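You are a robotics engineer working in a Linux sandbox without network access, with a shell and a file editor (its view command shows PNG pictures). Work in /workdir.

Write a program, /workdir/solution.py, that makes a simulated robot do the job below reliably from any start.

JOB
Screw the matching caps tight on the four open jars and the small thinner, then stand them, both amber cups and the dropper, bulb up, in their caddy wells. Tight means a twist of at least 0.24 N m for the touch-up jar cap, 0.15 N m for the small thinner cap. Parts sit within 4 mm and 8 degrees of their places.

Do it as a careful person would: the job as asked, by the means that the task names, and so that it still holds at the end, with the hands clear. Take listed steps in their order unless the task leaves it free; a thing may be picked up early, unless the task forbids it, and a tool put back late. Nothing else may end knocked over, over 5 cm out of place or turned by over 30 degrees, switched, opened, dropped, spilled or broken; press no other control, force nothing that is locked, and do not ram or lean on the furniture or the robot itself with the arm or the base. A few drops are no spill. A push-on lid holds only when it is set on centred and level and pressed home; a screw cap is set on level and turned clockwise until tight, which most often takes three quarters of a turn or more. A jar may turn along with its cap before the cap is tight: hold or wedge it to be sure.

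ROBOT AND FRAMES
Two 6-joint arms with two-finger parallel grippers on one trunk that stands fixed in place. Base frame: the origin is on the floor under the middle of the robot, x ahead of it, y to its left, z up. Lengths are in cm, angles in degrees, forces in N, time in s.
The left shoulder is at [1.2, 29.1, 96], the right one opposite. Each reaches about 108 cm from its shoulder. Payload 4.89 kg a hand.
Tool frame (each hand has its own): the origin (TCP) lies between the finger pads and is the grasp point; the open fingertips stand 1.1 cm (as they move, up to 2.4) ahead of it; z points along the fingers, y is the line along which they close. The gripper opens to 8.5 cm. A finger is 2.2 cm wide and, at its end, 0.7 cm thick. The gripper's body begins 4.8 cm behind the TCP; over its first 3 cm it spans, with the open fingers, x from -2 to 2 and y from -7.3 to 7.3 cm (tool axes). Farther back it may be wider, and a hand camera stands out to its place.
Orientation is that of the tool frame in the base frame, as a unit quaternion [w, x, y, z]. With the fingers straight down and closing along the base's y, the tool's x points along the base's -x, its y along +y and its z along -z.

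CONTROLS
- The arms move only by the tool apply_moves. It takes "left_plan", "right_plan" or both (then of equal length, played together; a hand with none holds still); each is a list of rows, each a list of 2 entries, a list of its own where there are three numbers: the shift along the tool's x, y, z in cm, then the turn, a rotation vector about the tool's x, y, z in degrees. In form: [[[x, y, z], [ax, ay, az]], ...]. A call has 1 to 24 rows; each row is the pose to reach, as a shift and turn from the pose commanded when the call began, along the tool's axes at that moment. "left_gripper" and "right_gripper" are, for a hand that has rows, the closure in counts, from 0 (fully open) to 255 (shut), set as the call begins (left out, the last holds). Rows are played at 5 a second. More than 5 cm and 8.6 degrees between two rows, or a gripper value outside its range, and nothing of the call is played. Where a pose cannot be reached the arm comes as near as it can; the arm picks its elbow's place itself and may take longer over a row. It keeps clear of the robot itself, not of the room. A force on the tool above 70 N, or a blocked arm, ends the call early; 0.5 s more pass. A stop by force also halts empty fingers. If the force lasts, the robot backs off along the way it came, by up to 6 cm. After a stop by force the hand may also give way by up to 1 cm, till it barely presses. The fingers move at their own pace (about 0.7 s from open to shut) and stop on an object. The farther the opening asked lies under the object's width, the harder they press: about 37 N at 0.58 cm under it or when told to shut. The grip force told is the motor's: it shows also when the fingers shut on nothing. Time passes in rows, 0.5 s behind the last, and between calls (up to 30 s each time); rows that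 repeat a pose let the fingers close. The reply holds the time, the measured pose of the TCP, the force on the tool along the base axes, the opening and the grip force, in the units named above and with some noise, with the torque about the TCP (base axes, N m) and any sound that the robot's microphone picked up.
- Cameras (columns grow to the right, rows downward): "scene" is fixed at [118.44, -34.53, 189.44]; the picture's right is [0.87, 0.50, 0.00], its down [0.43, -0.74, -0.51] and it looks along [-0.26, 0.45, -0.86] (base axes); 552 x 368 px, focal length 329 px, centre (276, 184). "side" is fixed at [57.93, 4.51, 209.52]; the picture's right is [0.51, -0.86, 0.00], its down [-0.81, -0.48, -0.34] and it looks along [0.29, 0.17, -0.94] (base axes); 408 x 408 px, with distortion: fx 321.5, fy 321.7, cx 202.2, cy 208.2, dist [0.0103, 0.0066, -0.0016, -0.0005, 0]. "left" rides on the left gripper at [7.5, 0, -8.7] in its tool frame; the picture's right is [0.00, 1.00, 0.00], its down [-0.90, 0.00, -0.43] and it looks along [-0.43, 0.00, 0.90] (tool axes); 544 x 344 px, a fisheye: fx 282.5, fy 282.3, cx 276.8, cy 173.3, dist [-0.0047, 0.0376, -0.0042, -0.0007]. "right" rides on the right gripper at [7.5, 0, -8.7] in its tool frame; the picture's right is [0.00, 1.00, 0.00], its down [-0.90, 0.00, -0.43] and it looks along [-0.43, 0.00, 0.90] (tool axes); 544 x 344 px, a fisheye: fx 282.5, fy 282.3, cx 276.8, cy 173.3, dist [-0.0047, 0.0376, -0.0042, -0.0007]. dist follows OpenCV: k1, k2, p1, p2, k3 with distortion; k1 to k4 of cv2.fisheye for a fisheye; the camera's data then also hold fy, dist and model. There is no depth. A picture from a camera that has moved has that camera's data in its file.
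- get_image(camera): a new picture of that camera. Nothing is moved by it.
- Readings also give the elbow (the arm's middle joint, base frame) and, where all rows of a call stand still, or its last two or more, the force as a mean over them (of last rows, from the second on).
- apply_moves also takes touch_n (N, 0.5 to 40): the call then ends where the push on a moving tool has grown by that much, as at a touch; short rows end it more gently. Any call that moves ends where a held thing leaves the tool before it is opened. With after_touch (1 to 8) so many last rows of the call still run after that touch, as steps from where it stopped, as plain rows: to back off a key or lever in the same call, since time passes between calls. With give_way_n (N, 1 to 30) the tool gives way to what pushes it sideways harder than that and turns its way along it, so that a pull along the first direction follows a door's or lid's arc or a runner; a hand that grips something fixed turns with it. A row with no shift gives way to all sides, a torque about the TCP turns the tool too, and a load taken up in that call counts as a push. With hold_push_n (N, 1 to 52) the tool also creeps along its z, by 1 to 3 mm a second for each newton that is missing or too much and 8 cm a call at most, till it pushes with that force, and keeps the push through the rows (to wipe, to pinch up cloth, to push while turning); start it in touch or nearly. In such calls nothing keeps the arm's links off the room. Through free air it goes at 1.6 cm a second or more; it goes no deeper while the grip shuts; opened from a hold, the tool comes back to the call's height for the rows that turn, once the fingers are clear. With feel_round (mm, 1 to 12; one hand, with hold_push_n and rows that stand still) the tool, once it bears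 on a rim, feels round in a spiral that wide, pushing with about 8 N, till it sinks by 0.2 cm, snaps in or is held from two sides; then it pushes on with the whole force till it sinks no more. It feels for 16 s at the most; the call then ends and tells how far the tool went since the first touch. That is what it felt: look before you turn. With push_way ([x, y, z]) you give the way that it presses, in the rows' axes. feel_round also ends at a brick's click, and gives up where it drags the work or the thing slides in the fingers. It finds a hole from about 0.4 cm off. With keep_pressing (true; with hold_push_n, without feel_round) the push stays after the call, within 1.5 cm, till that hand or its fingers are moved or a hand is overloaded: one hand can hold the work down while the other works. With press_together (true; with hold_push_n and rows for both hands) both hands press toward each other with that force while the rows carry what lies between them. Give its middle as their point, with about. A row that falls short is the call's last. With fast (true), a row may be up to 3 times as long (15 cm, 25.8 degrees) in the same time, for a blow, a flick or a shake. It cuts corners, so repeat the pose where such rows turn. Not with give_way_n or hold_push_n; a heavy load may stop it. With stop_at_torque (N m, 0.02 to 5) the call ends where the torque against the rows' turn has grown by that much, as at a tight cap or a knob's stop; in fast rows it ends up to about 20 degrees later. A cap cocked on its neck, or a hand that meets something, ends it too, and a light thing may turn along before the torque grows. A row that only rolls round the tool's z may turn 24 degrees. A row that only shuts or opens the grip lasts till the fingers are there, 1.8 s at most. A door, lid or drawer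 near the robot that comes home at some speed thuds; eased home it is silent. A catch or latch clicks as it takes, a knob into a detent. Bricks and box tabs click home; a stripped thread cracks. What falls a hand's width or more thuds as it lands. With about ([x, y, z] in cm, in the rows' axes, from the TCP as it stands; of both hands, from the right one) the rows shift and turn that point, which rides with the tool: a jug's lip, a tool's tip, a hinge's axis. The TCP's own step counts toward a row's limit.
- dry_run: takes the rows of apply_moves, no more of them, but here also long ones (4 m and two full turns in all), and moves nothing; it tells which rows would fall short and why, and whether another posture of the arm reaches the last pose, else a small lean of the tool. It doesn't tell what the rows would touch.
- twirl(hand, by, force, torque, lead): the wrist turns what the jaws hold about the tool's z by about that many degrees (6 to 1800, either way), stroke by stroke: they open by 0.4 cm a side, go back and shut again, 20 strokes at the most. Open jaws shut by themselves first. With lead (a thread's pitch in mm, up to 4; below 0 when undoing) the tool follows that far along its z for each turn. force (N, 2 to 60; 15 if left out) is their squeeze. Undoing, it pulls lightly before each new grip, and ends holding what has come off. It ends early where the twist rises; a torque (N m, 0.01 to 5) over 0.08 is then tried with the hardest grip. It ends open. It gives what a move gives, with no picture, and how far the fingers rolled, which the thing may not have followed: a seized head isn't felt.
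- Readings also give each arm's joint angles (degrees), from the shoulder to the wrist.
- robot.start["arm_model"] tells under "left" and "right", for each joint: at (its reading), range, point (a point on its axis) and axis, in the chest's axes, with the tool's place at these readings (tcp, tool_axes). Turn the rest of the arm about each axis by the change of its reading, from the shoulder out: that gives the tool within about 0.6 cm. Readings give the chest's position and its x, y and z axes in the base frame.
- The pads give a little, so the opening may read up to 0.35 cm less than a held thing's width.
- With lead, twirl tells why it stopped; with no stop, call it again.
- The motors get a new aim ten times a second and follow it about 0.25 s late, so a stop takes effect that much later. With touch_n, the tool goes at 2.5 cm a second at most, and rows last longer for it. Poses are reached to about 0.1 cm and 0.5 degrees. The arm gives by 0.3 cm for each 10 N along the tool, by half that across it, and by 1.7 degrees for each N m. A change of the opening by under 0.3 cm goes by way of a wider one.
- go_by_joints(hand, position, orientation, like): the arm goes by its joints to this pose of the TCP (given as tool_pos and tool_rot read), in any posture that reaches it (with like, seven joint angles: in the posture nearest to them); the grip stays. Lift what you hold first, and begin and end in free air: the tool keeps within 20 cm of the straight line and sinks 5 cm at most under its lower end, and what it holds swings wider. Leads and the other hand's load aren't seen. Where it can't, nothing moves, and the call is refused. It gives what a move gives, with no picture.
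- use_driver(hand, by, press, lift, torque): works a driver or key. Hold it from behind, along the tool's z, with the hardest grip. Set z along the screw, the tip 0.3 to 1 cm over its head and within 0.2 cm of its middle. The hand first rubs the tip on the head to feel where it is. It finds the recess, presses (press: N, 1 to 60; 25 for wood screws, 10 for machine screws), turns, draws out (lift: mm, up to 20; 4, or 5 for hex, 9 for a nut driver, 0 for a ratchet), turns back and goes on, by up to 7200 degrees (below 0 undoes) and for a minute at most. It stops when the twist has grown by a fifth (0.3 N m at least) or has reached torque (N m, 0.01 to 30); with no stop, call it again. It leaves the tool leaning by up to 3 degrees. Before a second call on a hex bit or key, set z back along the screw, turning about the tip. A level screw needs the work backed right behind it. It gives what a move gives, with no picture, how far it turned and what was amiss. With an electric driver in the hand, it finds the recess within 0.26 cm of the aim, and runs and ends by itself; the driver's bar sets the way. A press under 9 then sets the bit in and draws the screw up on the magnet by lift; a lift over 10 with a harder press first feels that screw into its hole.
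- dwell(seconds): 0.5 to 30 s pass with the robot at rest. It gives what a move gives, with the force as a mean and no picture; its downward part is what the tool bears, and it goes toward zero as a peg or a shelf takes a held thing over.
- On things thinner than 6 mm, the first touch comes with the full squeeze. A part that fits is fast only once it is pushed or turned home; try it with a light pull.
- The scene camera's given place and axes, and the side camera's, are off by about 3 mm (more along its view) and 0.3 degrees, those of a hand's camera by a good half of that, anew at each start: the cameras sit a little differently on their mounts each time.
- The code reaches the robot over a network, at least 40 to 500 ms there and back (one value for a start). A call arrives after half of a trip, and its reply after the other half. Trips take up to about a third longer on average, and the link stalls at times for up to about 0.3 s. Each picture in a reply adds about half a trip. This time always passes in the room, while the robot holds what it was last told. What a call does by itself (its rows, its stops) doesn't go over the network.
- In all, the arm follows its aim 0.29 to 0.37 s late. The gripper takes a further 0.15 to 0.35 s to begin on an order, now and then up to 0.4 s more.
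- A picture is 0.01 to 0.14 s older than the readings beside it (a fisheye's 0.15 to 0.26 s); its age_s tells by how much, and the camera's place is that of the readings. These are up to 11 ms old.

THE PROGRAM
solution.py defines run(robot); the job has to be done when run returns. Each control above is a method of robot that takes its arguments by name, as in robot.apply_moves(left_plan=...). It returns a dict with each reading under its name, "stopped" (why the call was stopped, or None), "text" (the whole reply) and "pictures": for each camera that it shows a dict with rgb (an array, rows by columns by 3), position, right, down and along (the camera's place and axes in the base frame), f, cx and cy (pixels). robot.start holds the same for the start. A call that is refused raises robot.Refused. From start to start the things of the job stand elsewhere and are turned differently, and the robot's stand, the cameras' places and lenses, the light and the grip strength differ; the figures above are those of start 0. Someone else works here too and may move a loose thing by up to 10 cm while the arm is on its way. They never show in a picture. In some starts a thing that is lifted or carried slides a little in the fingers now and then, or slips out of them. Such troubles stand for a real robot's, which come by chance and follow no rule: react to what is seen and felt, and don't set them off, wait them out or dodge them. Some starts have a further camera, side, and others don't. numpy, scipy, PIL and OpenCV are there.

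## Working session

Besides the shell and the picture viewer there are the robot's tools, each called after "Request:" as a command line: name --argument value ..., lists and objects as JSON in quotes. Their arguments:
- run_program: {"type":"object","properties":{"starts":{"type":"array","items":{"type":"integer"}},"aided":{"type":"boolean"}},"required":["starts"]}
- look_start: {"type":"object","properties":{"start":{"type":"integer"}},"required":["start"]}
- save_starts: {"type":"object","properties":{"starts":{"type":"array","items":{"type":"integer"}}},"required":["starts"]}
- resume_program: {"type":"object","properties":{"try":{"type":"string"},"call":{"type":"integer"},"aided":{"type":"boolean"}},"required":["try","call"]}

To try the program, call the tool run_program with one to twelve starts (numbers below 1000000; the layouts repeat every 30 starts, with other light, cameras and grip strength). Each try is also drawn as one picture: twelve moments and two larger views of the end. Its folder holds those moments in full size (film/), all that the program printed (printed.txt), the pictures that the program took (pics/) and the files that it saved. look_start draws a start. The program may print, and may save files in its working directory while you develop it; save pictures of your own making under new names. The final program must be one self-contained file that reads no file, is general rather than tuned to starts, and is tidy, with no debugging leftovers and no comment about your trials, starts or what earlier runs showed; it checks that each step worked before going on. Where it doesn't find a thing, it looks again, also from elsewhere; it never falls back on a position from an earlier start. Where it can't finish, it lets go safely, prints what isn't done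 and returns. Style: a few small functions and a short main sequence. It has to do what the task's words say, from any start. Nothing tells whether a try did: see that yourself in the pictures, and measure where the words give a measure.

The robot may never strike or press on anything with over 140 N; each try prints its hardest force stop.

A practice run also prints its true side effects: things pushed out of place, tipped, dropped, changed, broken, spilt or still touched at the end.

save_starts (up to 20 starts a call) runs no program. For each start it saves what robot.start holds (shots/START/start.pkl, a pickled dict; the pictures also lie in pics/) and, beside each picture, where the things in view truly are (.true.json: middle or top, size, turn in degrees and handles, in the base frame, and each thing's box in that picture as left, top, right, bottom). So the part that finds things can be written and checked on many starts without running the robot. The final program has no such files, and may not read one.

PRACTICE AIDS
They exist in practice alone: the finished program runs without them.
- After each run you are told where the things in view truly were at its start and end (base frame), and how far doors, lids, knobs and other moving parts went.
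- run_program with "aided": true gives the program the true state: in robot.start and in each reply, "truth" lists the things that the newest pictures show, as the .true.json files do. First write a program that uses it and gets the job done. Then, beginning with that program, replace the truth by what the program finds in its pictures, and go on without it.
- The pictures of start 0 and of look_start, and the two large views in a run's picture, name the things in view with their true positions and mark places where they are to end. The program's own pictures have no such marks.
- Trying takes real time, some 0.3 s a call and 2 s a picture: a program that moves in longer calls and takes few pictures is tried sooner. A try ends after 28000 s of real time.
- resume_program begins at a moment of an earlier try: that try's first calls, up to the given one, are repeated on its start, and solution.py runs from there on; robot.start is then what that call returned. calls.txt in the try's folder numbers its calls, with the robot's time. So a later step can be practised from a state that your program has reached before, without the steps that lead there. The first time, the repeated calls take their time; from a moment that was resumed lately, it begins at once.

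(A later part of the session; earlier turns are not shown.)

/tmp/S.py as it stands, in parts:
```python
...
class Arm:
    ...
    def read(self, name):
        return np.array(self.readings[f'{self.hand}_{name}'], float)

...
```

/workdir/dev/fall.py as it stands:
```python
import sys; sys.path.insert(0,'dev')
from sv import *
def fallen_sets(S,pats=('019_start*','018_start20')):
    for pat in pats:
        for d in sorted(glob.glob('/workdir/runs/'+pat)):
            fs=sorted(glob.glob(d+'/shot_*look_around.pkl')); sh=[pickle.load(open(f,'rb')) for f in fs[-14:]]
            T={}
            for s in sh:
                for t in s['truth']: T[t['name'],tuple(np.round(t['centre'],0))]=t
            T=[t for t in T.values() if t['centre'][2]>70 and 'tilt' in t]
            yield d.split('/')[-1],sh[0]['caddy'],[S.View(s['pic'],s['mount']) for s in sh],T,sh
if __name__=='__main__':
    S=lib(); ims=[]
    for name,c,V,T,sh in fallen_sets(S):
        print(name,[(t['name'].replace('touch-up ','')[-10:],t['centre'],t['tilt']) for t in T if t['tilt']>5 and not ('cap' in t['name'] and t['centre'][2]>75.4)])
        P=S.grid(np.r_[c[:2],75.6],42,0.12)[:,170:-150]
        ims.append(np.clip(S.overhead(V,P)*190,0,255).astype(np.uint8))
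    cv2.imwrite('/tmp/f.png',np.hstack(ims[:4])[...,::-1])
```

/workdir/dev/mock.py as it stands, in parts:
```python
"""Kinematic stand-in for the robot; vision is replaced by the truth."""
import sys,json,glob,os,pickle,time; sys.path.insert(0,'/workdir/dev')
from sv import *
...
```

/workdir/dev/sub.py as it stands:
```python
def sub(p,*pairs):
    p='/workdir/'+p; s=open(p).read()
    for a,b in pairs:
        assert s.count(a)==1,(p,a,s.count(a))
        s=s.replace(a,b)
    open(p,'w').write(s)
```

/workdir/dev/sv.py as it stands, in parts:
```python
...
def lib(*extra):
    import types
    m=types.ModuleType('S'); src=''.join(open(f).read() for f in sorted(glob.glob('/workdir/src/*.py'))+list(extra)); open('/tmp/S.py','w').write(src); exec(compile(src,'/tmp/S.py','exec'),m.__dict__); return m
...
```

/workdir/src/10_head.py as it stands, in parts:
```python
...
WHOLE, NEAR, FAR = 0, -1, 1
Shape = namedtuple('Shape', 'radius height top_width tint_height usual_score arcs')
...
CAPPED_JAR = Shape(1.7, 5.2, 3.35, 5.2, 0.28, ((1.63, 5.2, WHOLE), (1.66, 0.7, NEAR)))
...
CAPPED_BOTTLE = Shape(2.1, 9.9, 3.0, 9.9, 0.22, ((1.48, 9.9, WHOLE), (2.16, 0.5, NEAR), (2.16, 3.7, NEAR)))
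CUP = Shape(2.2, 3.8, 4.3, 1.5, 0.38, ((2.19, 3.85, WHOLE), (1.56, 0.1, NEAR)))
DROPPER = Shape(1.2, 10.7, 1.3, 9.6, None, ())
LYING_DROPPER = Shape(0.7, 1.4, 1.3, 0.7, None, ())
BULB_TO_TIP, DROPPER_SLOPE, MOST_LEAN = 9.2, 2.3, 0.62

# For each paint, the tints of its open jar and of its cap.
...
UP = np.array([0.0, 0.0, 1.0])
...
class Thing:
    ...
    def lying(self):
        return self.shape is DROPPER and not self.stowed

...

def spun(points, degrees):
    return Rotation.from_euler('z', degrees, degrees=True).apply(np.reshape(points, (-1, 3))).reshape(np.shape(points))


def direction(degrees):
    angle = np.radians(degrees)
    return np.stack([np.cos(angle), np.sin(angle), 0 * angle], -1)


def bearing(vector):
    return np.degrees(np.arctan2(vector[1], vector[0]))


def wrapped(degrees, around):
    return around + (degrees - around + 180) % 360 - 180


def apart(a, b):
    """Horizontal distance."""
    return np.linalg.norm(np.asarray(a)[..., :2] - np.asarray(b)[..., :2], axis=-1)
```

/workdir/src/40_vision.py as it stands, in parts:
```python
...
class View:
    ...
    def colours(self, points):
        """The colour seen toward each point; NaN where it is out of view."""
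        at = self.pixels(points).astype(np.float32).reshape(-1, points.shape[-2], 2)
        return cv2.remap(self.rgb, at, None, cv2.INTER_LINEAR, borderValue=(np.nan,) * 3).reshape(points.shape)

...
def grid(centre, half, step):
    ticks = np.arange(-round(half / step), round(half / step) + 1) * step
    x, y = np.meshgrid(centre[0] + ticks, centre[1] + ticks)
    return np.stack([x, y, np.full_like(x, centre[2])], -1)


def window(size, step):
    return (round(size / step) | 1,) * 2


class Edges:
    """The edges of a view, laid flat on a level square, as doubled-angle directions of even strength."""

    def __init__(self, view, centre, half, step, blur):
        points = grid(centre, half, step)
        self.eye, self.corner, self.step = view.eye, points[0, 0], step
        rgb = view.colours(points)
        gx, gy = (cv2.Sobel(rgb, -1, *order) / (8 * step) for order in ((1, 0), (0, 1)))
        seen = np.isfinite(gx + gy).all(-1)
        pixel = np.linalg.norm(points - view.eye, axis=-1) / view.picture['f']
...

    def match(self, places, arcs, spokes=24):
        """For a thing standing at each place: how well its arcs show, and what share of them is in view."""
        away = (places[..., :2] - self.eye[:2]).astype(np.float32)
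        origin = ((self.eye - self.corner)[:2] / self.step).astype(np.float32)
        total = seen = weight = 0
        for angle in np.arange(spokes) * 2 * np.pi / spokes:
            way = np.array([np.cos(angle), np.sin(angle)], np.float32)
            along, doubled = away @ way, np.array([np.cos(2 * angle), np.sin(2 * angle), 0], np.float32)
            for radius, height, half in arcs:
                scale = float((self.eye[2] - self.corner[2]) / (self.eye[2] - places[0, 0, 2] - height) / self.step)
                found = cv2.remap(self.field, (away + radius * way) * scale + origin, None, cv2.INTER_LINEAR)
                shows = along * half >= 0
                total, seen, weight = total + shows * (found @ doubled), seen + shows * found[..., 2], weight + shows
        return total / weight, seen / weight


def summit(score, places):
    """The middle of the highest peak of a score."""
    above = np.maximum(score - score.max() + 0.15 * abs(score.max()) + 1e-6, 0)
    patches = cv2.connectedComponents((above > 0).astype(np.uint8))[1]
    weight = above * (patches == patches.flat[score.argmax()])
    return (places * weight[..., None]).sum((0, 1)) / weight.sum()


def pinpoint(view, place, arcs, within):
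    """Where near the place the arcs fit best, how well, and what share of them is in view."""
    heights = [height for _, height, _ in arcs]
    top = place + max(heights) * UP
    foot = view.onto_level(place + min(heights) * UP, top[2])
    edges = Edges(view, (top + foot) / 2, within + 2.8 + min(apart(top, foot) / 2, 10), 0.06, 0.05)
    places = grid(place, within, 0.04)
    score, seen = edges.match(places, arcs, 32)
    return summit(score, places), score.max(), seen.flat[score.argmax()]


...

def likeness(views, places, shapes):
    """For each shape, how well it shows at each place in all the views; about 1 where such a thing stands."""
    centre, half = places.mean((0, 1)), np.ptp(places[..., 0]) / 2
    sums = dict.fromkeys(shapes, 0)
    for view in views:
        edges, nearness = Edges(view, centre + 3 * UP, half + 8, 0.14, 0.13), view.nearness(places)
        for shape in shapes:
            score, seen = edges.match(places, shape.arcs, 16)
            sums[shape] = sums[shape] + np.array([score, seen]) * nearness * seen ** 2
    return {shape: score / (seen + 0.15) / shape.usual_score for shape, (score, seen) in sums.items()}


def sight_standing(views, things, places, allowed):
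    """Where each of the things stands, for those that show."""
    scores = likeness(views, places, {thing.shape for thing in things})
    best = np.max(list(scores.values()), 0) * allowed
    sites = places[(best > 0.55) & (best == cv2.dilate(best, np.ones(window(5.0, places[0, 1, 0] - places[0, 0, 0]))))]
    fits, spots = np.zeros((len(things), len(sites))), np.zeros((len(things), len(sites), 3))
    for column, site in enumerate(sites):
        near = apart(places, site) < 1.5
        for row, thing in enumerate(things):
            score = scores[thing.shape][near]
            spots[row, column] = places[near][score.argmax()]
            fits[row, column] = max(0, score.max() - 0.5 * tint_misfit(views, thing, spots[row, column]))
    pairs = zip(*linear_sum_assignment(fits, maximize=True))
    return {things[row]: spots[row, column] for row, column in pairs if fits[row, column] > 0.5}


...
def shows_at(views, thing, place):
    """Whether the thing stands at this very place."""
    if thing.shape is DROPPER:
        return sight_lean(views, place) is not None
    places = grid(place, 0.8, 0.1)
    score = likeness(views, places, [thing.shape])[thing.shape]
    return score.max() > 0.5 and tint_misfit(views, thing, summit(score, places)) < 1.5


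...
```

View /tmp/f.png

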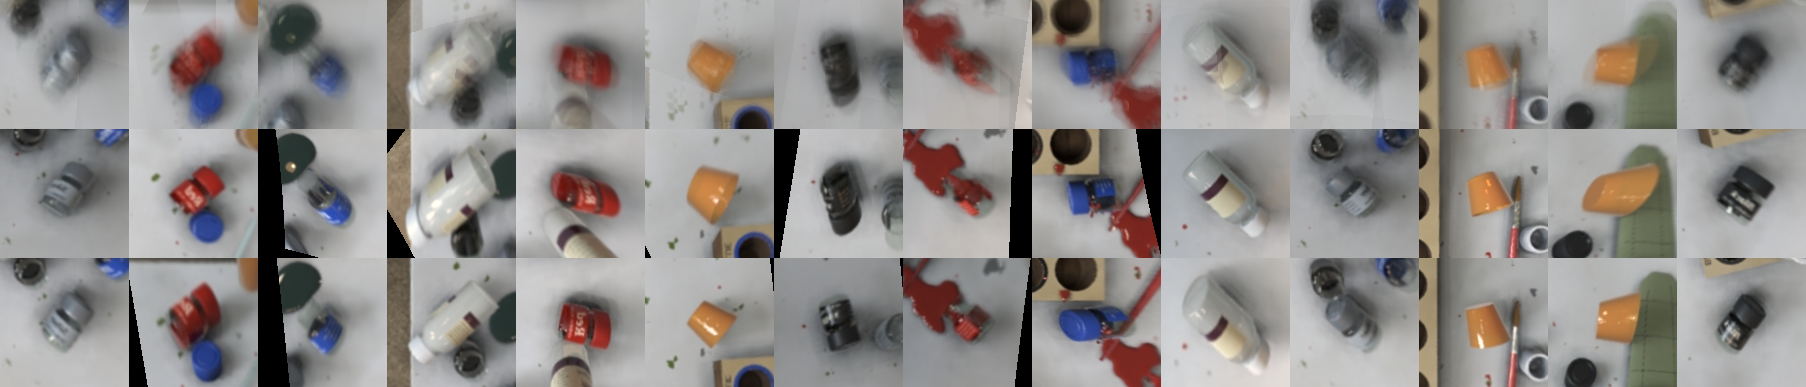

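```bash
cd /workdir; cp -r src dev/src_018; cat > /tmp/ed.py <<'E'
import sys; sys.path.insert(0,'/workdir/dev')
from sub import sub
sub('src/10_head.py',
("""LYING_DROPPER = Shape(0.7, 1.4, 1.3, 0.7, None, ())
BULB_TO_TIP, DROPPER_SLOPE, MOST_LEAN = 9.2, 2.3, 0.62
""","""BULB_TO_TIP, MOST_LEAN = 9.2, 0.62

# A thing that lies on its side is gripped at its top end: so high over the table and so far from its foot, toward
# which its axis falls by the slope. Its parts are cones, each as (distance from the foot, radius) of its two ends.
Lying = namedtuple('Lying', 'height length slope parts')
LYING = {DROPPER: Lying(0.7, BULB_TO_TIP, 2.3, (((0, 0.6), (10.6, 0.6)),)),
         CAPPED_JAR: Lying(1.7, 4.35, 0, (((0, 1.68), (2.9, 1.68)), ((3.5, 1.65), (5.2, 1.65)))),
         CAPPED_BOTTLE: Lying(2.0, 9.1, -1, (((0, 2.1), (6.2, 2.1)), ((8.3, 1.5), (9.9, 1.5)))),
         CUP: Lying(2.05, 3.2, 8.5, (((0, 1.56), (3.85, 2.19)),))}
"""))
sub('src/40_vision.py',
('''class Edges:
''','''# A point of a thing's outline: its offset from the thing's place, the bearing across the edge, on which half it
# shows, and, where the edge is the flank of a lying cone, that cone's radius.
Mark = namedtuple('Mark', 'offset across half bulge')


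def standing_marks(arcs, spokes):
    return [Mark(radius * direction(across) + height * UP, across, half, 0)
            for across in np.arange(spokes) * 360 / spokes for radius, height, half in arcs]


def lying_marks(lying, pointing):
    marks = []
    for ends in lying.parts:
        for distance, radius in np.linspace(*ends, 2 * round(ends[1][0] - ends[0][0]) + 1)[1::2]:
            marks += [Mark(axis_point(lying, pointing, distance), pointing + side, WHOLE, radius) for side in (90, -90)]
        for distance, radius in ends:
            crest = axis_point(lying, pointing, distance) + 0.95 * radius * UP
            marks += [Mark(crest + side * direction(pointing + 90), pointing, WHOLE, 0) for side in (-0.4, 0.4)]
    return marks


class Edges:
'''))
s=open('src/40_vision.py').read()
a=s.index("    def match(self, places, arcs, spokes=24):"); b=s.index("def summit(")
s=s[:a]+'''    def match(self, places, marks):
        """For a thing at each place: how well its marks show, and what share of them is in view."""
        away = (places[..., :2] - self.eye[:2]).astype(np.float32)
        origin = ((self.eye - self.corner)[:2] / self.step).astype(np.float32)
        total = seen = weight = 0
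        for offset, across, half, bulge in marks:
            way, doubled = direction(across)[:2].astype(np.float32), direction(2 * across).astype(np.float32)
            along, depth = away @ way, float(self.eye[2] - places[0, 0, 2] - offset[2])
            points = away + offset[:2].astype(np.float32)
            if bulge:
                points += np.hypot(1, along / depth)[..., None] * (float(bulge) * way)
            scale = float(self.eye[2] - self.corner[2]) / depth / self.step
            found, shows = cv2.remap(self.field, points * scale + origin, None, cv2.INTER_LINEAR), along * half >= 0
            total, seen, weight = total + shows * (found @ doubled), seen + shows * found[..., 2], weight + shows
        return total / weight, seen / weight


'''+s[b:]
a=s.index("def likeness("); b=s.index("def sight_standing(")
s=s[:a]+'''def likeness(views, places, outlines):
    """For each outline, a list of marks, how well it shows at each place in all the views."""
    centre, half = places.mean((0, 1)), np.ptp(places[..., 0]) / 2
    sums = np.zeros((2, len(outlines), *places.shape[:2]), np.float32)
    for view in views:
        edges, nearness = Edges(view, centre + 3 * UP, half + 12, 0.14, 0.13), view.nearness(places)
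        for index, marks in enumerate(outlines):
            score, seen = edges.match(places, marks)
            sums[:, index] += np.array([score, seen]) * nearness * seen ** 2
    return sums[0] / (sums[1] + 0.15)


def standing_likeness(views, places, shapes):
    """For each shape, how well it shows at each place; about 1 where such a thing stands."""
    scores = likeness(views, places, [standing_marks(shape.arcs, 16) for shape in shapes])
    return {shape: score / shape.usual_score for shape, score in zip(shapes, scores)}


def peaks(score, places, least):
    """Where the score is over the least and the highest for 2.5 cm around."""
    return (score > least) & (score == cv2.dilate(score, np.ones(window(5.0, places[0, 1, 0] - places[0, 0, 0]))))


'''+s[b:]
open('src/40_vision.py','w').write(s)
sub('src/40_vision.py',
("edges.match(places, arcs, 32)","edges.match(places, standing_marks(arcs, 32))"),
("""    scores = likeness(views, places, {thing.shape for thing in things})
    best = np.max(list(scores.values()), 0) * allowed
    sites = places[(best > 0.55) & (best == cv2.dilate(best, np.ones(window(5.0, places[0, 1, 0] - places[0, 0, 0]))))]
""","""    scores = standing_likeness(views, places, list({thing.shape for thing in things}))
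    sites = places[peaks(np.max(list(scores.values()), 0) * allowed, places, 0.55)]
"""),
("    score = likeness(views, places, [thing.shape])[thing.shape]","    score = standing_likeness(views, places, [thing.shape])[thing.shape]"))
sub('src/10_head.py',
('''def spun(points''','''def axis_point(lying, pointing, distance):
    """The point of a lying thing's axis at this distance from its foot, measured from the thing's place."""
    return lying.height * UP + (lying.length - distance) * (direction(pointing) - np.radians(lying.slope) * UP)


def spun(points'''))
E
python3 /tmp/ed.py; cat > dev/fall3.py <<'E'
import sys; sys.path.insert(0,'dev')
from fall import *
S=lib()
def truth_lying(T):
    out=[]
    for t in T:
        if 70<t['tilt']<110 and 'cap' not in t['name']:
            c=np.array(t['centre'])
            if 'cup' in t['name']: out.append((S.CUP,c,None))
            elif 'jar' in t['name'] or 'bottle' in t['name']:
                caps=[np.array(u['centre']) for u in T if 'cap' in u['name'] and 70<u['tilt']<110 and S.apart(u['centre'],c)<5 and ('jar' in u['name'])==('jar' in t['name'])]
                if caps: out.append((S.CAPPED_JAR if 'jar' in t['name'] else S.CAPPED_BOTTLE,caps[0],S.bearing(c-caps[0])))
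    return out
if __name__=='__main__':
  for name,c,V,T,sh in fallen_sets(S):
    for shape,p,ptg in truth_lying(T):
        L=S.LYING[shape]; P=S.grid(np.r_[p[:2],74],3,0.2); A=np.arange(0,360,8)
        top=min([v for v in V if np.isfinite(v.colours(p[None]+np.array([[0,0,0],[3,0,0],[-3,0,0],[0,3,0],[0,-3,0]]))).all()],key=lambda v:S.apart(v.eye,p)/(v.eye[2]-74))
        out=f'{name[4:]} h{shape.height} true {ptg and round(ptg%360)}'
        for VV in (V,[top]):
            sc=S.likeness(VV,P,[S.lying_marks(L,a) for a in A]); i,r,k=np.unravel_index(sc.argmax(),sc.shape)
            far=np.abs(S.wrapped(A-A[i],0))>60
            out+=f' | {A[i]} {(P[r,k]-p)[:2]} s{sc.max():.2f} rival {sc[far].max():.2f}'
        print(out)
E
python3 dev/fall3.py
```

```text
start24 h5.2 true 123 | 120 [0. 0.] s0.20 rival 0.17 | 112 [-0.8 -0.6] s0.18 rival 0.16
start24 h5.2 true 141 | 320 [-2.8  2. ] s0.28 rival 0.28 | 136 [0. 0.] s0.29 rival 0.28
start24 h9.9 true 319 | 320 [-0.2  0.2] s0.17 rival 0.14 | 320 [-0.2  0. ] s0.20 rival 0.13
start25 h5.2 true 191 | 192 [-0.2  0. ] s0.28 rival 0.26 | 192 [0. 0.] s0.30 rival 0.23
start25 h3.8 true None | 216 [1.  0.6] s0.30 rival 0.18 | 216 [0.8 0.6] s0.29 rival 0.25
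start28 h5.2 true 252 | 256 [0. 0.] s0.27 rival 0.20 | 256 [0. 0.] s0.20 rival 0.18
start28 h5.2 true 354 | 352 [0.  0.2] s0.26 rival 0.17 | 352 [0. 0.] s0.25 rival 0.19
start28 h9.9 true 224 | 224 [0. 0.] s0.14 rival 0.12 | 224 [ 0.  -0.2] s0.14 rival 0.12
start29 h5.2 true 43 | 40 [0.  0.2] s0.19 rival 0.17 | 296 [-2.8 -1.2] s0.18 rival 0.16
start29 h3.8 true None | 256 [0.4 1. ] s0.30 rival 0.22 | 256 [0.6 1.2] s0.33 rival 0.25
start29 h3.8 true None | 176 [1. 0.] s0.26 rival 0.19 | 184 [1.2 0.2] s0.24 rival 0.19
start20 h5.2 true 126 | 128 [0.  0.2] s0.29 rival 0.27 | 304 [-2.  3.] s0.28 rival 0.28
```

```bash
cd /workdir && ls && ls src dev && wc -l src/* && cat src/10_head.py
```

```text
dev
pics
runs
shots
solution.py
src
start0
dev:
acc.py
base0.py
build.sh
bulb.py
cal0.py
cal2.py
chk1.py
close1.py
close2.py
common.py
crop.py
data.pkl
det0.py
det1.py
det2.py
det3.py
det4.py
det5.py
det6.py
drop.py
exp_drop.py
exp_drop2.py
exp_fall.py
fall.py
fall2.py
fall3.py
final.py
hook.py
inject.py
kin0.py
lag.py
lg.sh
looks.py
looks2.py
maps.pkl
mkdata.py
mkexp.sh
mock.py
mont.py
old
p1.py
p2.py
p3.py
p4.py
p5.py
p6.py
pbase.py
prof.py
replay.py
short.py
slides.py
src_013
src_018
stats.py
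sub.py
sv.py
tint1.py
tint2.py
tints.pkl
vis0.py

src:
10_head.py
20_kin.py
30_arm.py
40_vision.py
50_plan.py
60_look.py
70_skills.py
80_main.py
  133 src/10_head.py
  121 src/20_kin.py
  138 src/30_arm.py
  335 src/40_vision.py
  118 src/50_plan.py
  117 src/60_look.py
  260 src/70_skills.py
   64 src/80_main.py
 1286 total
"""Caps four touch-up jars and a thinner bottle, then stands them, two cups and a dropper in a caddy.

Units are cm, degrees and N, in the base frame. A pose is (x, y, z, heading, tilt) of a TCP: at tilt 0
the fingers point straight down, and a positive tilt swings them toward the heading.
"""
from collections import namedtuple

import cv2
import numpy as np
from scipy.optimize import least_squares, linear_sum_assignment
from scipy.spatial import Delaunay, cKDTree
from scipy.spatial.transform import Rotation

# ---------------------------------------------------------------- the things of the job

# Arcs are the circles that show on a standing thing: (radius, height, which half shows). A thing's tint
# is its colour as a share of the table's, taken at tint_height; usual_score is how well its arcs tend to show.
WHOLE, NEAR, FAR = 0, -1, 1
Shape = namedtuple('Shape', 'radius height top_width tint_height usual_score arcs')
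JAR = Shape(1.7, 4.9, 2.7, 2.0, 0.27, ((1.68, 3.0, WHOLE), (1.66, 0.7, NEAR), (1.38, 4.9, FAR)))
JAR_CAP = Shape(1.7, 1.7, 3.35, 1.7, 0.34, ((1.63, 1.7, WHOLE), (1.65, 0.1, NEAR)))
CAPPED_JAR = Shape(1.7, 5.2, 3.35, 5.2, 0.28, ((1.63, 5.2, WHOLE), (1.66, 0.7, NEAR)))
BOTTLE = Shape(2.1, 9.6, 2.3, 5.0, 0.22, ((1.17, 9.65, WHOLE), (2.16, 0.5, NEAR), (2.16, 3.7, NEAR)))
BOTTLE_CAP = Shape(1.5, 1.6, 3.0, 1.6, 0.3, ((1.48, 1.65, WHOLE), (1.48, 0.1, NEAR)))
CAPPED_BOTTLE = Shape(2.1, 9.9, 3.0, 9.9, 0.22, ((1.48, 9.9, WHOLE), (2.16, 0.5, NEAR), (2.16, 3.7, NEAR)))
CUP = Shape(2.2, 3.8, 4.3, 1.5, 0.38, ((2.19, 3.85, WHOLE), (1.56, 0.1, NEAR)))
DROPPER = Shape(1.2, 10.7, 1.3, 9.6, None, ())
BULB_TO_TIP, MOST_LEAN = 9.2, 0.62

# A thing that lies on its side is gripped at its top end: so high over the table and so far from its foot, toward
# which its axis falls by the slope. Its parts are cones, each as (distance from the foot, radius) of its two ends.
Lying = namedtuple('Lying', 'height length slope parts')
LYING = {DROPPER: Lying(0.7, BULB_TO_TIP, 2.3, (((0, 0.6), (10.6, 0.6)),)),
         CAPPED_JAR: Lying(1.7, 4.35, 0, (((0, 1.68), (2.9, 1.68)), ((3.5, 1.65), (5.2, 1.65)))),
         CAPPED_BOTTLE: Lying(2.0, 9.1, -1, (((0, 2.1), (6.2, 2.1)), ((8.3, 1.5), (9.9, 1.5)))),
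         CUP: Lying(2.05, 3.2, 8.5, (((0, 1.56), (3.85, 2.19)),))}

# For each paint, the tints of its open jar and of its cap.
PAINTS = {'blue': ((0.24, 0.27, 0.35), (0.23, 0.36, 0.75)), 'red': ((0.5, 0.23, 0.21), (0.82, 0.22, 0.18)),
          'silver': ((0.5, 0.53, 0.53), (0.52, 0.53, 0.55)), 'black': ((0.23, 0.23, 0.21), (0.2, 0.2, 0.2))}
MILKY, WHITE, AMBER, RUBBER = (0.85, 0.86, 0.84), (1.07, 1.08, 1.1), (0.8, 0.58, 0.35), (0.8, 0.3, 0.22)

# What a cap makes of a vessel, the twist that counts as tight and the one to aim for (N m),
# and how high over its foot the other hand holds the vessel meanwhile.
Closure = namedtuple('Closure', 'shape least_twist twist hold_height')
CLOSURES = {JAR: Closure(CAPPED_JAR, 0.24, 0.37, 1.6), BOTTLE: Closure(CAPPED_BOTTLE, 0.15, 0.24, 4.5)}

# Wells in the caddy's own frame: x, y and the radius of the mouth as it shows.
WELLS = {'blue jar': (-2.43, -7.23, 2.25), 'red jar': (-2.43, -2.41, 2.25),
         'silver jar': (-2.43, 2.41, 2.25), 'black jar': (-2.43, 7.23, 2.25),
         'dropper': (2.78, -8.43, 0.45), 'first cup': (2.78, -4.22, 1.985),
         'second cup': (2.78, 1.19, 1.985), 'thinner': (2.78, 7.01, 2.25)}
CADDY_HALF, CADDY_HEIGHT, WELL_DEPTH = np.array([5.8, 10.2]), 2.4, 1.85

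# How a cap goes onto its neck and the other things into their wells: how deep, with what push, and how far
# off the middle at most. On a miss the push acts at the lever's length toward the right place.
Fit = namedtuple('Fit', 'depth push slack lever')
FITS = {JAR_CAP: Fit(1.0, 8, 0.07, 1.3), BOTTLE_CAP: Fit(1.0, 8, 0.07, 1.15),
        CAPPED_JAR: Fit(WELL_DEPTH, 8, 0.13, -1.7), CAPPED_BOTTLE: Fit(WELL_DEPTH, 8, 0.13, -2.0),
        CUP: Fit(WELL_DEPTH, 4, 0.2, -1.6), DROPPER: Fit(WELL_DEPTH, 4, 0.2, 0.0)}

WORK_AREA = np.array([78.0, 5.0, 74.0 + CADDY_HEIGHT])
UP = np.array([0.0, 0.0, 1.0])


class Setback(Exception):
    """A step did not work; it may be tried again after a fresh look."""


class Thing:
    """A thing of the job and what is known of it."""

    def __init__(self, name, shape, tint, cap=None):
        self.name, self.shape, self.tint = name, shape, tint
        self.cap, self.closure = cap, CLOSURES.get(shape)   # the cap is None once it is on
        self.place = None       # the middle of its foot; of the lying dropper, the spot under its bulb
        self.pointing = 0.0     # the bearing of the lying dropper's tip
        self.lean = 0 * UP      # how far the standing dropper's bulb is off the plumb line
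        self.needs_tightening, self.stowed = cap is not None, False
        self.setbacks = 0

    @property
    def lying(self):
        return self.shape is DROPPER and not self.stowed

    @property
    def done(self):
        return self.stowed and np.linalg.norm(self.lean) < MOST_LEAN

    def outline(self):
        """Points on its surface."""
        if self.lying:
            line = self.place + direction(self.pointing) * np.arange(-1.4, BULB_TO_TIP, 0.7)[:, None]
            return np.vstack([line + 1.2 * UP + side * direction(self.pointing + 90) for side in (-0.6, 0.6)])
        ring = self.place + self.shape.radius * direction(np.arange(0, 360, 30))
        return np.vstack([ring + height * UP for height in np.arange(self.shape.height, 0, -1.2)])


def things_of_the_job():
    """In the order in which they go into the caddy; the jars' row would bar the way to a dropper lying beside it."""
    cups = [Thing(name, CUP, AMBER) for name in ('first cup', 'second cup')]
    jars = [Thing(f'{paint} jar', JAR, jar, Thing(f'{paint} cap', JAR_CAP, cap)) for paint, (jar, cap) in PAINTS.items()]
    thinner = Thing('thinner', BOTTLE, MILKY, Thing('thinner cap', BOTTLE_CAP, WHITE))
    return cups + [Thing('dropper', DROPPER, RUBBER)] + jars + [thinner]


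def axis_point(lying, pointing, distance):
    """The point of a lying thing's axis at this distance from its foot, measured from the thing's place."""
    return lying.height * UP + (lying.length - distance) * (direction(pointing) - np.radians(lying.slope) * UP)


def spun(points, degrees):
    return Rotation.from_euler('z', degrees, degrees=True).apply(np.reshape(points, (-1, 3))).reshape(np.shape(points))


def direction(degrees):
    angle = np.radians(degrees)
    return np.stack([np.cos(angle), np.sin(angle), 0 * angle], -1)


def bearing(vector):
    return np.degrees(np.arctan2(vector[1], vector[0]))


def wrapped(degrees, around):
    return around + (degrees - around + 180) % 360 - 180


def apart(a, b):
    """Horizontal distance."""
    return np.linalg.norm(np.asarray(a)[..., :2] - np.asarray(b)[..., :2], axis=-1)
```

```bash
cd /workdir && cat src/20_kin.py src/30_arm.py
```

```text
# ---------------------------------------------------------------- geometry of the arms and hands

MIRROR = {'left': -1.0, 'right': 1.0}
ARM_BASE = np.array([6.0, -42.0, 96.0])
UPPER_ARM, FOREARM, WRIST_ASIDE, WRIST_LINK, TOOL_LENGTH = 42.5, 39.2, 13.4, 10.0, 24.2
LONGEST_SPAN, ROLL_LIMIT = 81.0, 168.0
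HEADINGS = np.arange(-165, 166, 15)     # those that are tried, from the neutral one
HAND_CAMERA = np.array([7.5, 0.0, -8.7])
GRIP_DEPTH, ELBOW_ROOM = 1.2, 1.4    # how far the fingertips reach down a thing, and open beyond its width
RISE = 6.0 * UP     # how far a hand goes straight up from a thing, and straight down to it


def tool_axes(pose):
    heading, tilt = np.radians(pose[..., 3]), np.radians(pose[..., 4])
    ch, sh, ct, st = np.cos(heading), np.sin(heading), np.cos(tilt), np.sin(tilt)
    columns = ((-ch * ct, -sh * ct, -st), (-sh, ch, 0 * ch), (ch * st, sh * st, -ct))
    return np.stack([np.stack(column, -1) for column in columns], -1)


def shifted(pose, shift):
    return pose + np.r_[shift, 0, 0]


def raised(pose, height):
    return np.maximum(pose, [-np.inf, -np.inf, height, -np.inf, -np.inf])


def posture(hand, pose):
    """Span from shoulder to wrist, and the angles of the base, elbow and three wrist joints."""
    pose = pose * [1, MIRROR[hand], 1, MIRROR[hand], 1]
    wrist = pose[..., :3] - TOOL_LENGTH * tool_axes(pose)[..., 2] - ARM_BASE
    out = np.maximum(np.hypot(wrist[..., 0], wrist[..., 1]), WRIST_ASIDE + 0.1)
    base = np.arctan2(wrist[..., 1], wrist[..., 0]) - np.arcsin(WRIST_ASIDE / out)
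    heading, tilt = np.radians(pose[..., 3]) - base, np.radians(pose[..., 4])
    aside = np.arcsin(np.sin(heading) * np.sin(tilt))
    pitch = np.arctan2(np.cos(heading) * np.sin(tilt), np.cos(tilt))
    roll = np.arctan2(np.sin(heading) * np.cos(tilt), np.cos(heading))
    roll = roll + 2 * np.pi * np.round((heading - roll) / (2 * np.pi))
    ahead = np.sqrt(out ** 2 - WRIST_ASIDE ** 2) - WRIST_LINK * np.cos(pitch)
    high = wrist[..., 2] - WRIST_LINK * np.sin(pitch)
    span = np.hypot(ahead, high)
    elbow = np.arccos(np.clip((span ** 2 - UPPER_ARM ** 2 - FOREARM ** 2) / (2 * UPPER_ARM * FOREARM), -1, 1))
    lift = np.arctan2(ahead, high) - np.arctan2(FOREARM * np.sin(elbow), UPPER_ARM + FOREARM * np.cos(elbow))
    return (span, *np.degrees([base, elbow, lift + elbow + pitch, aside, roll]))


def reachable(hand, pose):
    span, _, elbow, bend, aside, roll = posture(hand, pose)
    return ((span <= LONGEST_SPAN) & (elbow < 145) & (bend > -20) & (bend < 255)
            & (np.abs(aside) < 70) & (np.abs(roll) <= ROLL_LIMIT + 1))


def neutral_heading(hand, point):
    """The heading at which the wrist's roll is in the middle of its range, fingers straight down."""
    return MIRROR[hand] * posture(hand, np.r_[point[:3], 0, 0])[1]


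def drawn_in(hand, pose):
    """The pose, moved toward the arm's base by as much as it is too far out."""
    inward = direction(bearing(ARM_BASE * [1, MIRROR[hand], 1] - pose[:3]))
    for _ in range(3):
        pose = shifted(pose, inward * max(0.0, posture(hand, pose)[0] - LONGEST_SPAN + 0.05))
    return pose


def way_between(start, goal, step, turn):
    """Poses after start up to goal. The wrist moves in a straight line, which keeps them within reach."""
    ends = np.array([start, goal])
    wrists = ends[:, :2] - TOOL_LENGTH * tool_axes(ends)[:, :2, 2]
    change = goal - start
    swing = np.radians(abs(change[3])) * TOOL_LENGTH * np.abs(np.sin(np.radians(ends[:, 4]))).max()
    length = max(np.linalg.norm(change[:3]), apart(*wrists) + swing)
    count = max(1, int(np.ceil(max(length / step, np.hypot(*change[3:]) / turn))))
    share = np.arange(1, count + 1)[:, None] / count
    poses = start + share * change
    poses[:, :2] = wrists[0] + share * (wrists[1] - wrists[0]) + TOOL_LENGTH * tool_axes(poses)[:, :2, 2]
    return poses


def fingertip(opening):
    """How far the fingertips stand ahead of the TCP."""
    return 2.45 - 5.7 + np.sqrt(5.7 ** 2 - (opening / 2 - 0.55) ** 2)


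def foot_in_hand(shape, tilt):
    """Where, in the tool frame, the middle of a thing's foot lies when its top is gripped at this tilt."""
    sin, cos, tip = np.sin(np.radians(tilt)), np.cos(np.radians(tilt)), fingertip(shape.top_width)
    pad, up = np.array([0.5 * sin / cos, 0, tip - 0.6]), np.array([-sin, 0, -cos])
    lowest_corner = np.array([1.1 * np.sign(tilt), 0, tip])
    return pad + up * (GRIP_DEPTH - (pad - lowest_corner) @ up - shape.height)


def pose_for(point, in_hand, heading, tilt):
    """The pose that brings a point of the tool frame to a point of the base frame."""
    pose = np.stack(np.broadcast_arrays(*point, heading, tilt), -1).astype(float)
    pose[..., :3] -= tool_axes(pose) @ in_hand
    return pose


def opening_for(shape):
    return shape.top_width + ELBOW_ROOM


def hand_boxes(opening):
    """The hand as boxes in the tool frame: (least x, most x, half width in y, least z, most z)."""
    tip, half = fingertip(opening), opening / 2
    return np.array([(-1.1, 1.1, half + 0.7, tip - 0.7, tip), (-1.1, 1.1, half + 1.3, tip - 3.8, tip - 0.7),
                     (-1.6, 1.6, half + 3.2, tip - 6.0, tip - 3.8), (-2.0, 2.0, 7.1, -9.0, tip - 6.0),
                     (-5.2, 3.8, 3.8, -24.0, -6.0), (3.0, 10.0, 3.0, -11.8, -8.1)])


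def clearance(pose, opening, points):
    """The least distance from the hand to any of the points."""
    points = points[apart(points, pose) < 20]
    x, y, z = ((points - pose[:3]) @ tool_axes(pose)).T[:, :, None]
    x0, x1, half, z0, z1 = hand_boxes(opening).T
    gaps = np.stack([np.maximum(x0 - x, x - x1), np.abs(y) - half, np.maximum(z0 - z, z - z1)])
    distance = np.linalg.norm(np.maximum(gaps, 0), axis=0) + np.minimum(gaps.max(0), 0)
    return distance.min(initial=10.0)


# ---------------------------------------------------------------- commanding the arms

# Length and turn of one row, and whether the rows are fast ones.
Pace = namedtuple('Pace', 'step turn fast')
BRISK, LADEN, GENTLE = Pace(8.0, 18.0, True), Pace(5.0, 18.0, True), Pace(2.5, 7.0, False)
SHUT, CUP_SQUEEZE = 0.0, 3.9    # openings to ask for; a thin cup is squeezed only lightly


class Arm:
    """One arm. Each move starts from the measured pose, so errors never add up."""

    def __init__(self, robot, hand, readings):
        self.robot, self.hand, self.readings = robot, hand, readings
        self.rest = np.array([46.0, -46.0 * MIRROR[hand], 102.0, 0.0, 0.0])
        self.mount = np.zeros(6)    # how the hand camera sits off its given place and axes
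        self.load = None            # the thing in the fingers
        self.foot = None            # the middle of its foot, in the tool frame
        self.origin = None          # the pose in which it was lifted

    def read(self, name):
        return np.array(self.readings[f'{self.hand}_{name}'], float)

    @property
    def axes(self):
        return Rotation.from_quat(np.roll(self.read('tool_rot'), -1)).as_matrix()

    @property
    def pose(self):
        axes, joints = self.axes, self.read('joint angles')
        heading = wrapped(bearing([axes[1, 1], -axes[0, 1]]), MIRROR[self.hand] * (joints[0] - joints[6]))
        return np.r_[self.read('tool_pos'), heading, bearing([-axes[2, 2], -axes[2, 0]])]

    @property
    def opening(self):
        return float(self.read('gripper_width'))

    @property
    def hang(self):
        """How far the fingers or their load may reach below the TCP."""
        return np.linalg.norm(self.foot) + 1 if self.load else 2.5

    @property
    def roll_left(self):
        """How far the wrist can still roll clockwise, fingers straight down."""
        return self.pose[3] - neutral_heading(self.hand, self.pose) - HEADINGS[0]

    def point(self, in_hand):
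        return self.read('tool_pos') + self.axes @ in_hand

    def holds(self, width):
        return self.read('grasp_force') > 1 and abs(self.opening - width) < 0.6

    def play(self, rows, opening=None, **options):
        """Plays rows and returns why they were stopped, if they were."""
        if opening is not None:
            options[f'{self.hand}_gripper'] = int(np.clip(round((8.52 - opening) * 30), 0, 255))
        try:
            reply = self.robot.apply_moves(**{f'{self.hand}_plan': np.asarray(rows, float).tolist()}, **options)
        except self.robot.Refused as refusal:
            raise Setback(f'a move was refused: {refusal}')
        self.readings.update(reply)
        if self.load and not self.holds(self.load.shape.top_width):
            lost, self.load = self.load, None
            raise Setback(f'the {lost.name} slipped out of the fingers')
        return reply['stopped']

    def stay(self, rows=1, **options):
        return self.play(np.zeros((rows, 2, 3)), **options)

    def squeeze(self, opening):
        """Closes the fingers; the order is repeated if it is cut short."""
        for _ in range(3):
            if not self.stay(opening=opening):
                return

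    def roll(self, degrees, per_row=22.0, **options):
        """Turns about the tool's own z, clockwise seen from above."""
        count = int(np.ceil(abs(degrees) / per_row))
        rows = np.zeros((count, 2, 3))
        rows[:, 1, 2] = np.arange(1, count + 1) * degrees / count
        return self.play(rows, **options)

    def follow(self, poses, **options):
        for first in range(0, len(poses), 24):
            part, axes = np.array(poses[first:first + 24]), self.axes
            give = self.read('contact_force') @ axes * [0.015, 0.015, 0.03]
            shifts = (part[:, :3] - self.read('tool_pos')) @ axes + give * (np.linalg.norm(give) > 0.05)
            turns = Rotation.from_matrix(axes.T @ tool_axes(part)).as_rotvec(degrees=True)
            stopped = self.play(np.stack([shifts, turns], 1), **options)
            if stopped:
                return stopped
        return None

    def move(self, *goals, pace=GENTLE, **options):
        """Moves through free air, by way of each goal."""
        poses = [self.pose]
        for goal in goals:
            poses += [*way_between(poses[-1], goal, pace.step, pace.turn)] + [goal] * pace.fast
        stopped = self.follow(poses[1:] + poses[-1:] * pace.fast, fast=pace.fast, **options)
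        if stopped or np.linalg.norm(self.pose[:3] - goals[-1][:3]) > 1.5:
            raise Setback(f'the {self.hand} hand did not arrive: {stopped or "it fell short"}')

    def settle(self, goal, within):
        for _ in range(3):
            if apart(self.pose, goal) > within or abs(self.pose[2] - goal[2]) > 0.25:
                self.move(goal)

    def lower(self, goal):
        """Comes down to the goal, ever more slowly. Returns how far above it something was touched; else 0."""
        for over, step in ((RISE, 2.0), (1.8 * UP, 1.0), (0 * UP, 0.3)):
            if self.follow(way_between(self.pose, shifted(goal, over), step, GENTLE.turn), touch_n=4):
                return self.pose[2] - goal[2]
        return 0.0

    def rise(self):
        self.move(drawn_in(self.hand, shifted(self.pose, RISE)))

    def press_down(self, force):
        """Sinks for a moment, or till the tool bears down with this force."""
        self.stay(4, hold_push_n=force, push_way=(-UP @ self.axes).tolist())

    def take(self, thing, foot):
        """Counts the thing, its foot now at this point, as the load and lifts it."""
        self.load, self.foot, self.origin = thing, (foot - self.pose[:3]) @ self.axes * [1, 0, 1], self.pose
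        thing.place = None
        self.rise()

    def release(self):
        """Lets go; just barely at first, so that the thing comes to rest between the fingers."""
        width, self.load = self.opening, None
        self.stay(4, opening=width + 0.35)
        self.stay(opening=width + ELBOW_ROOM)
        self.rise()

    def view(self):
        return View(self.robot.get_image(camera=self.hand)['pictures'][self.hand], self.mount)
```

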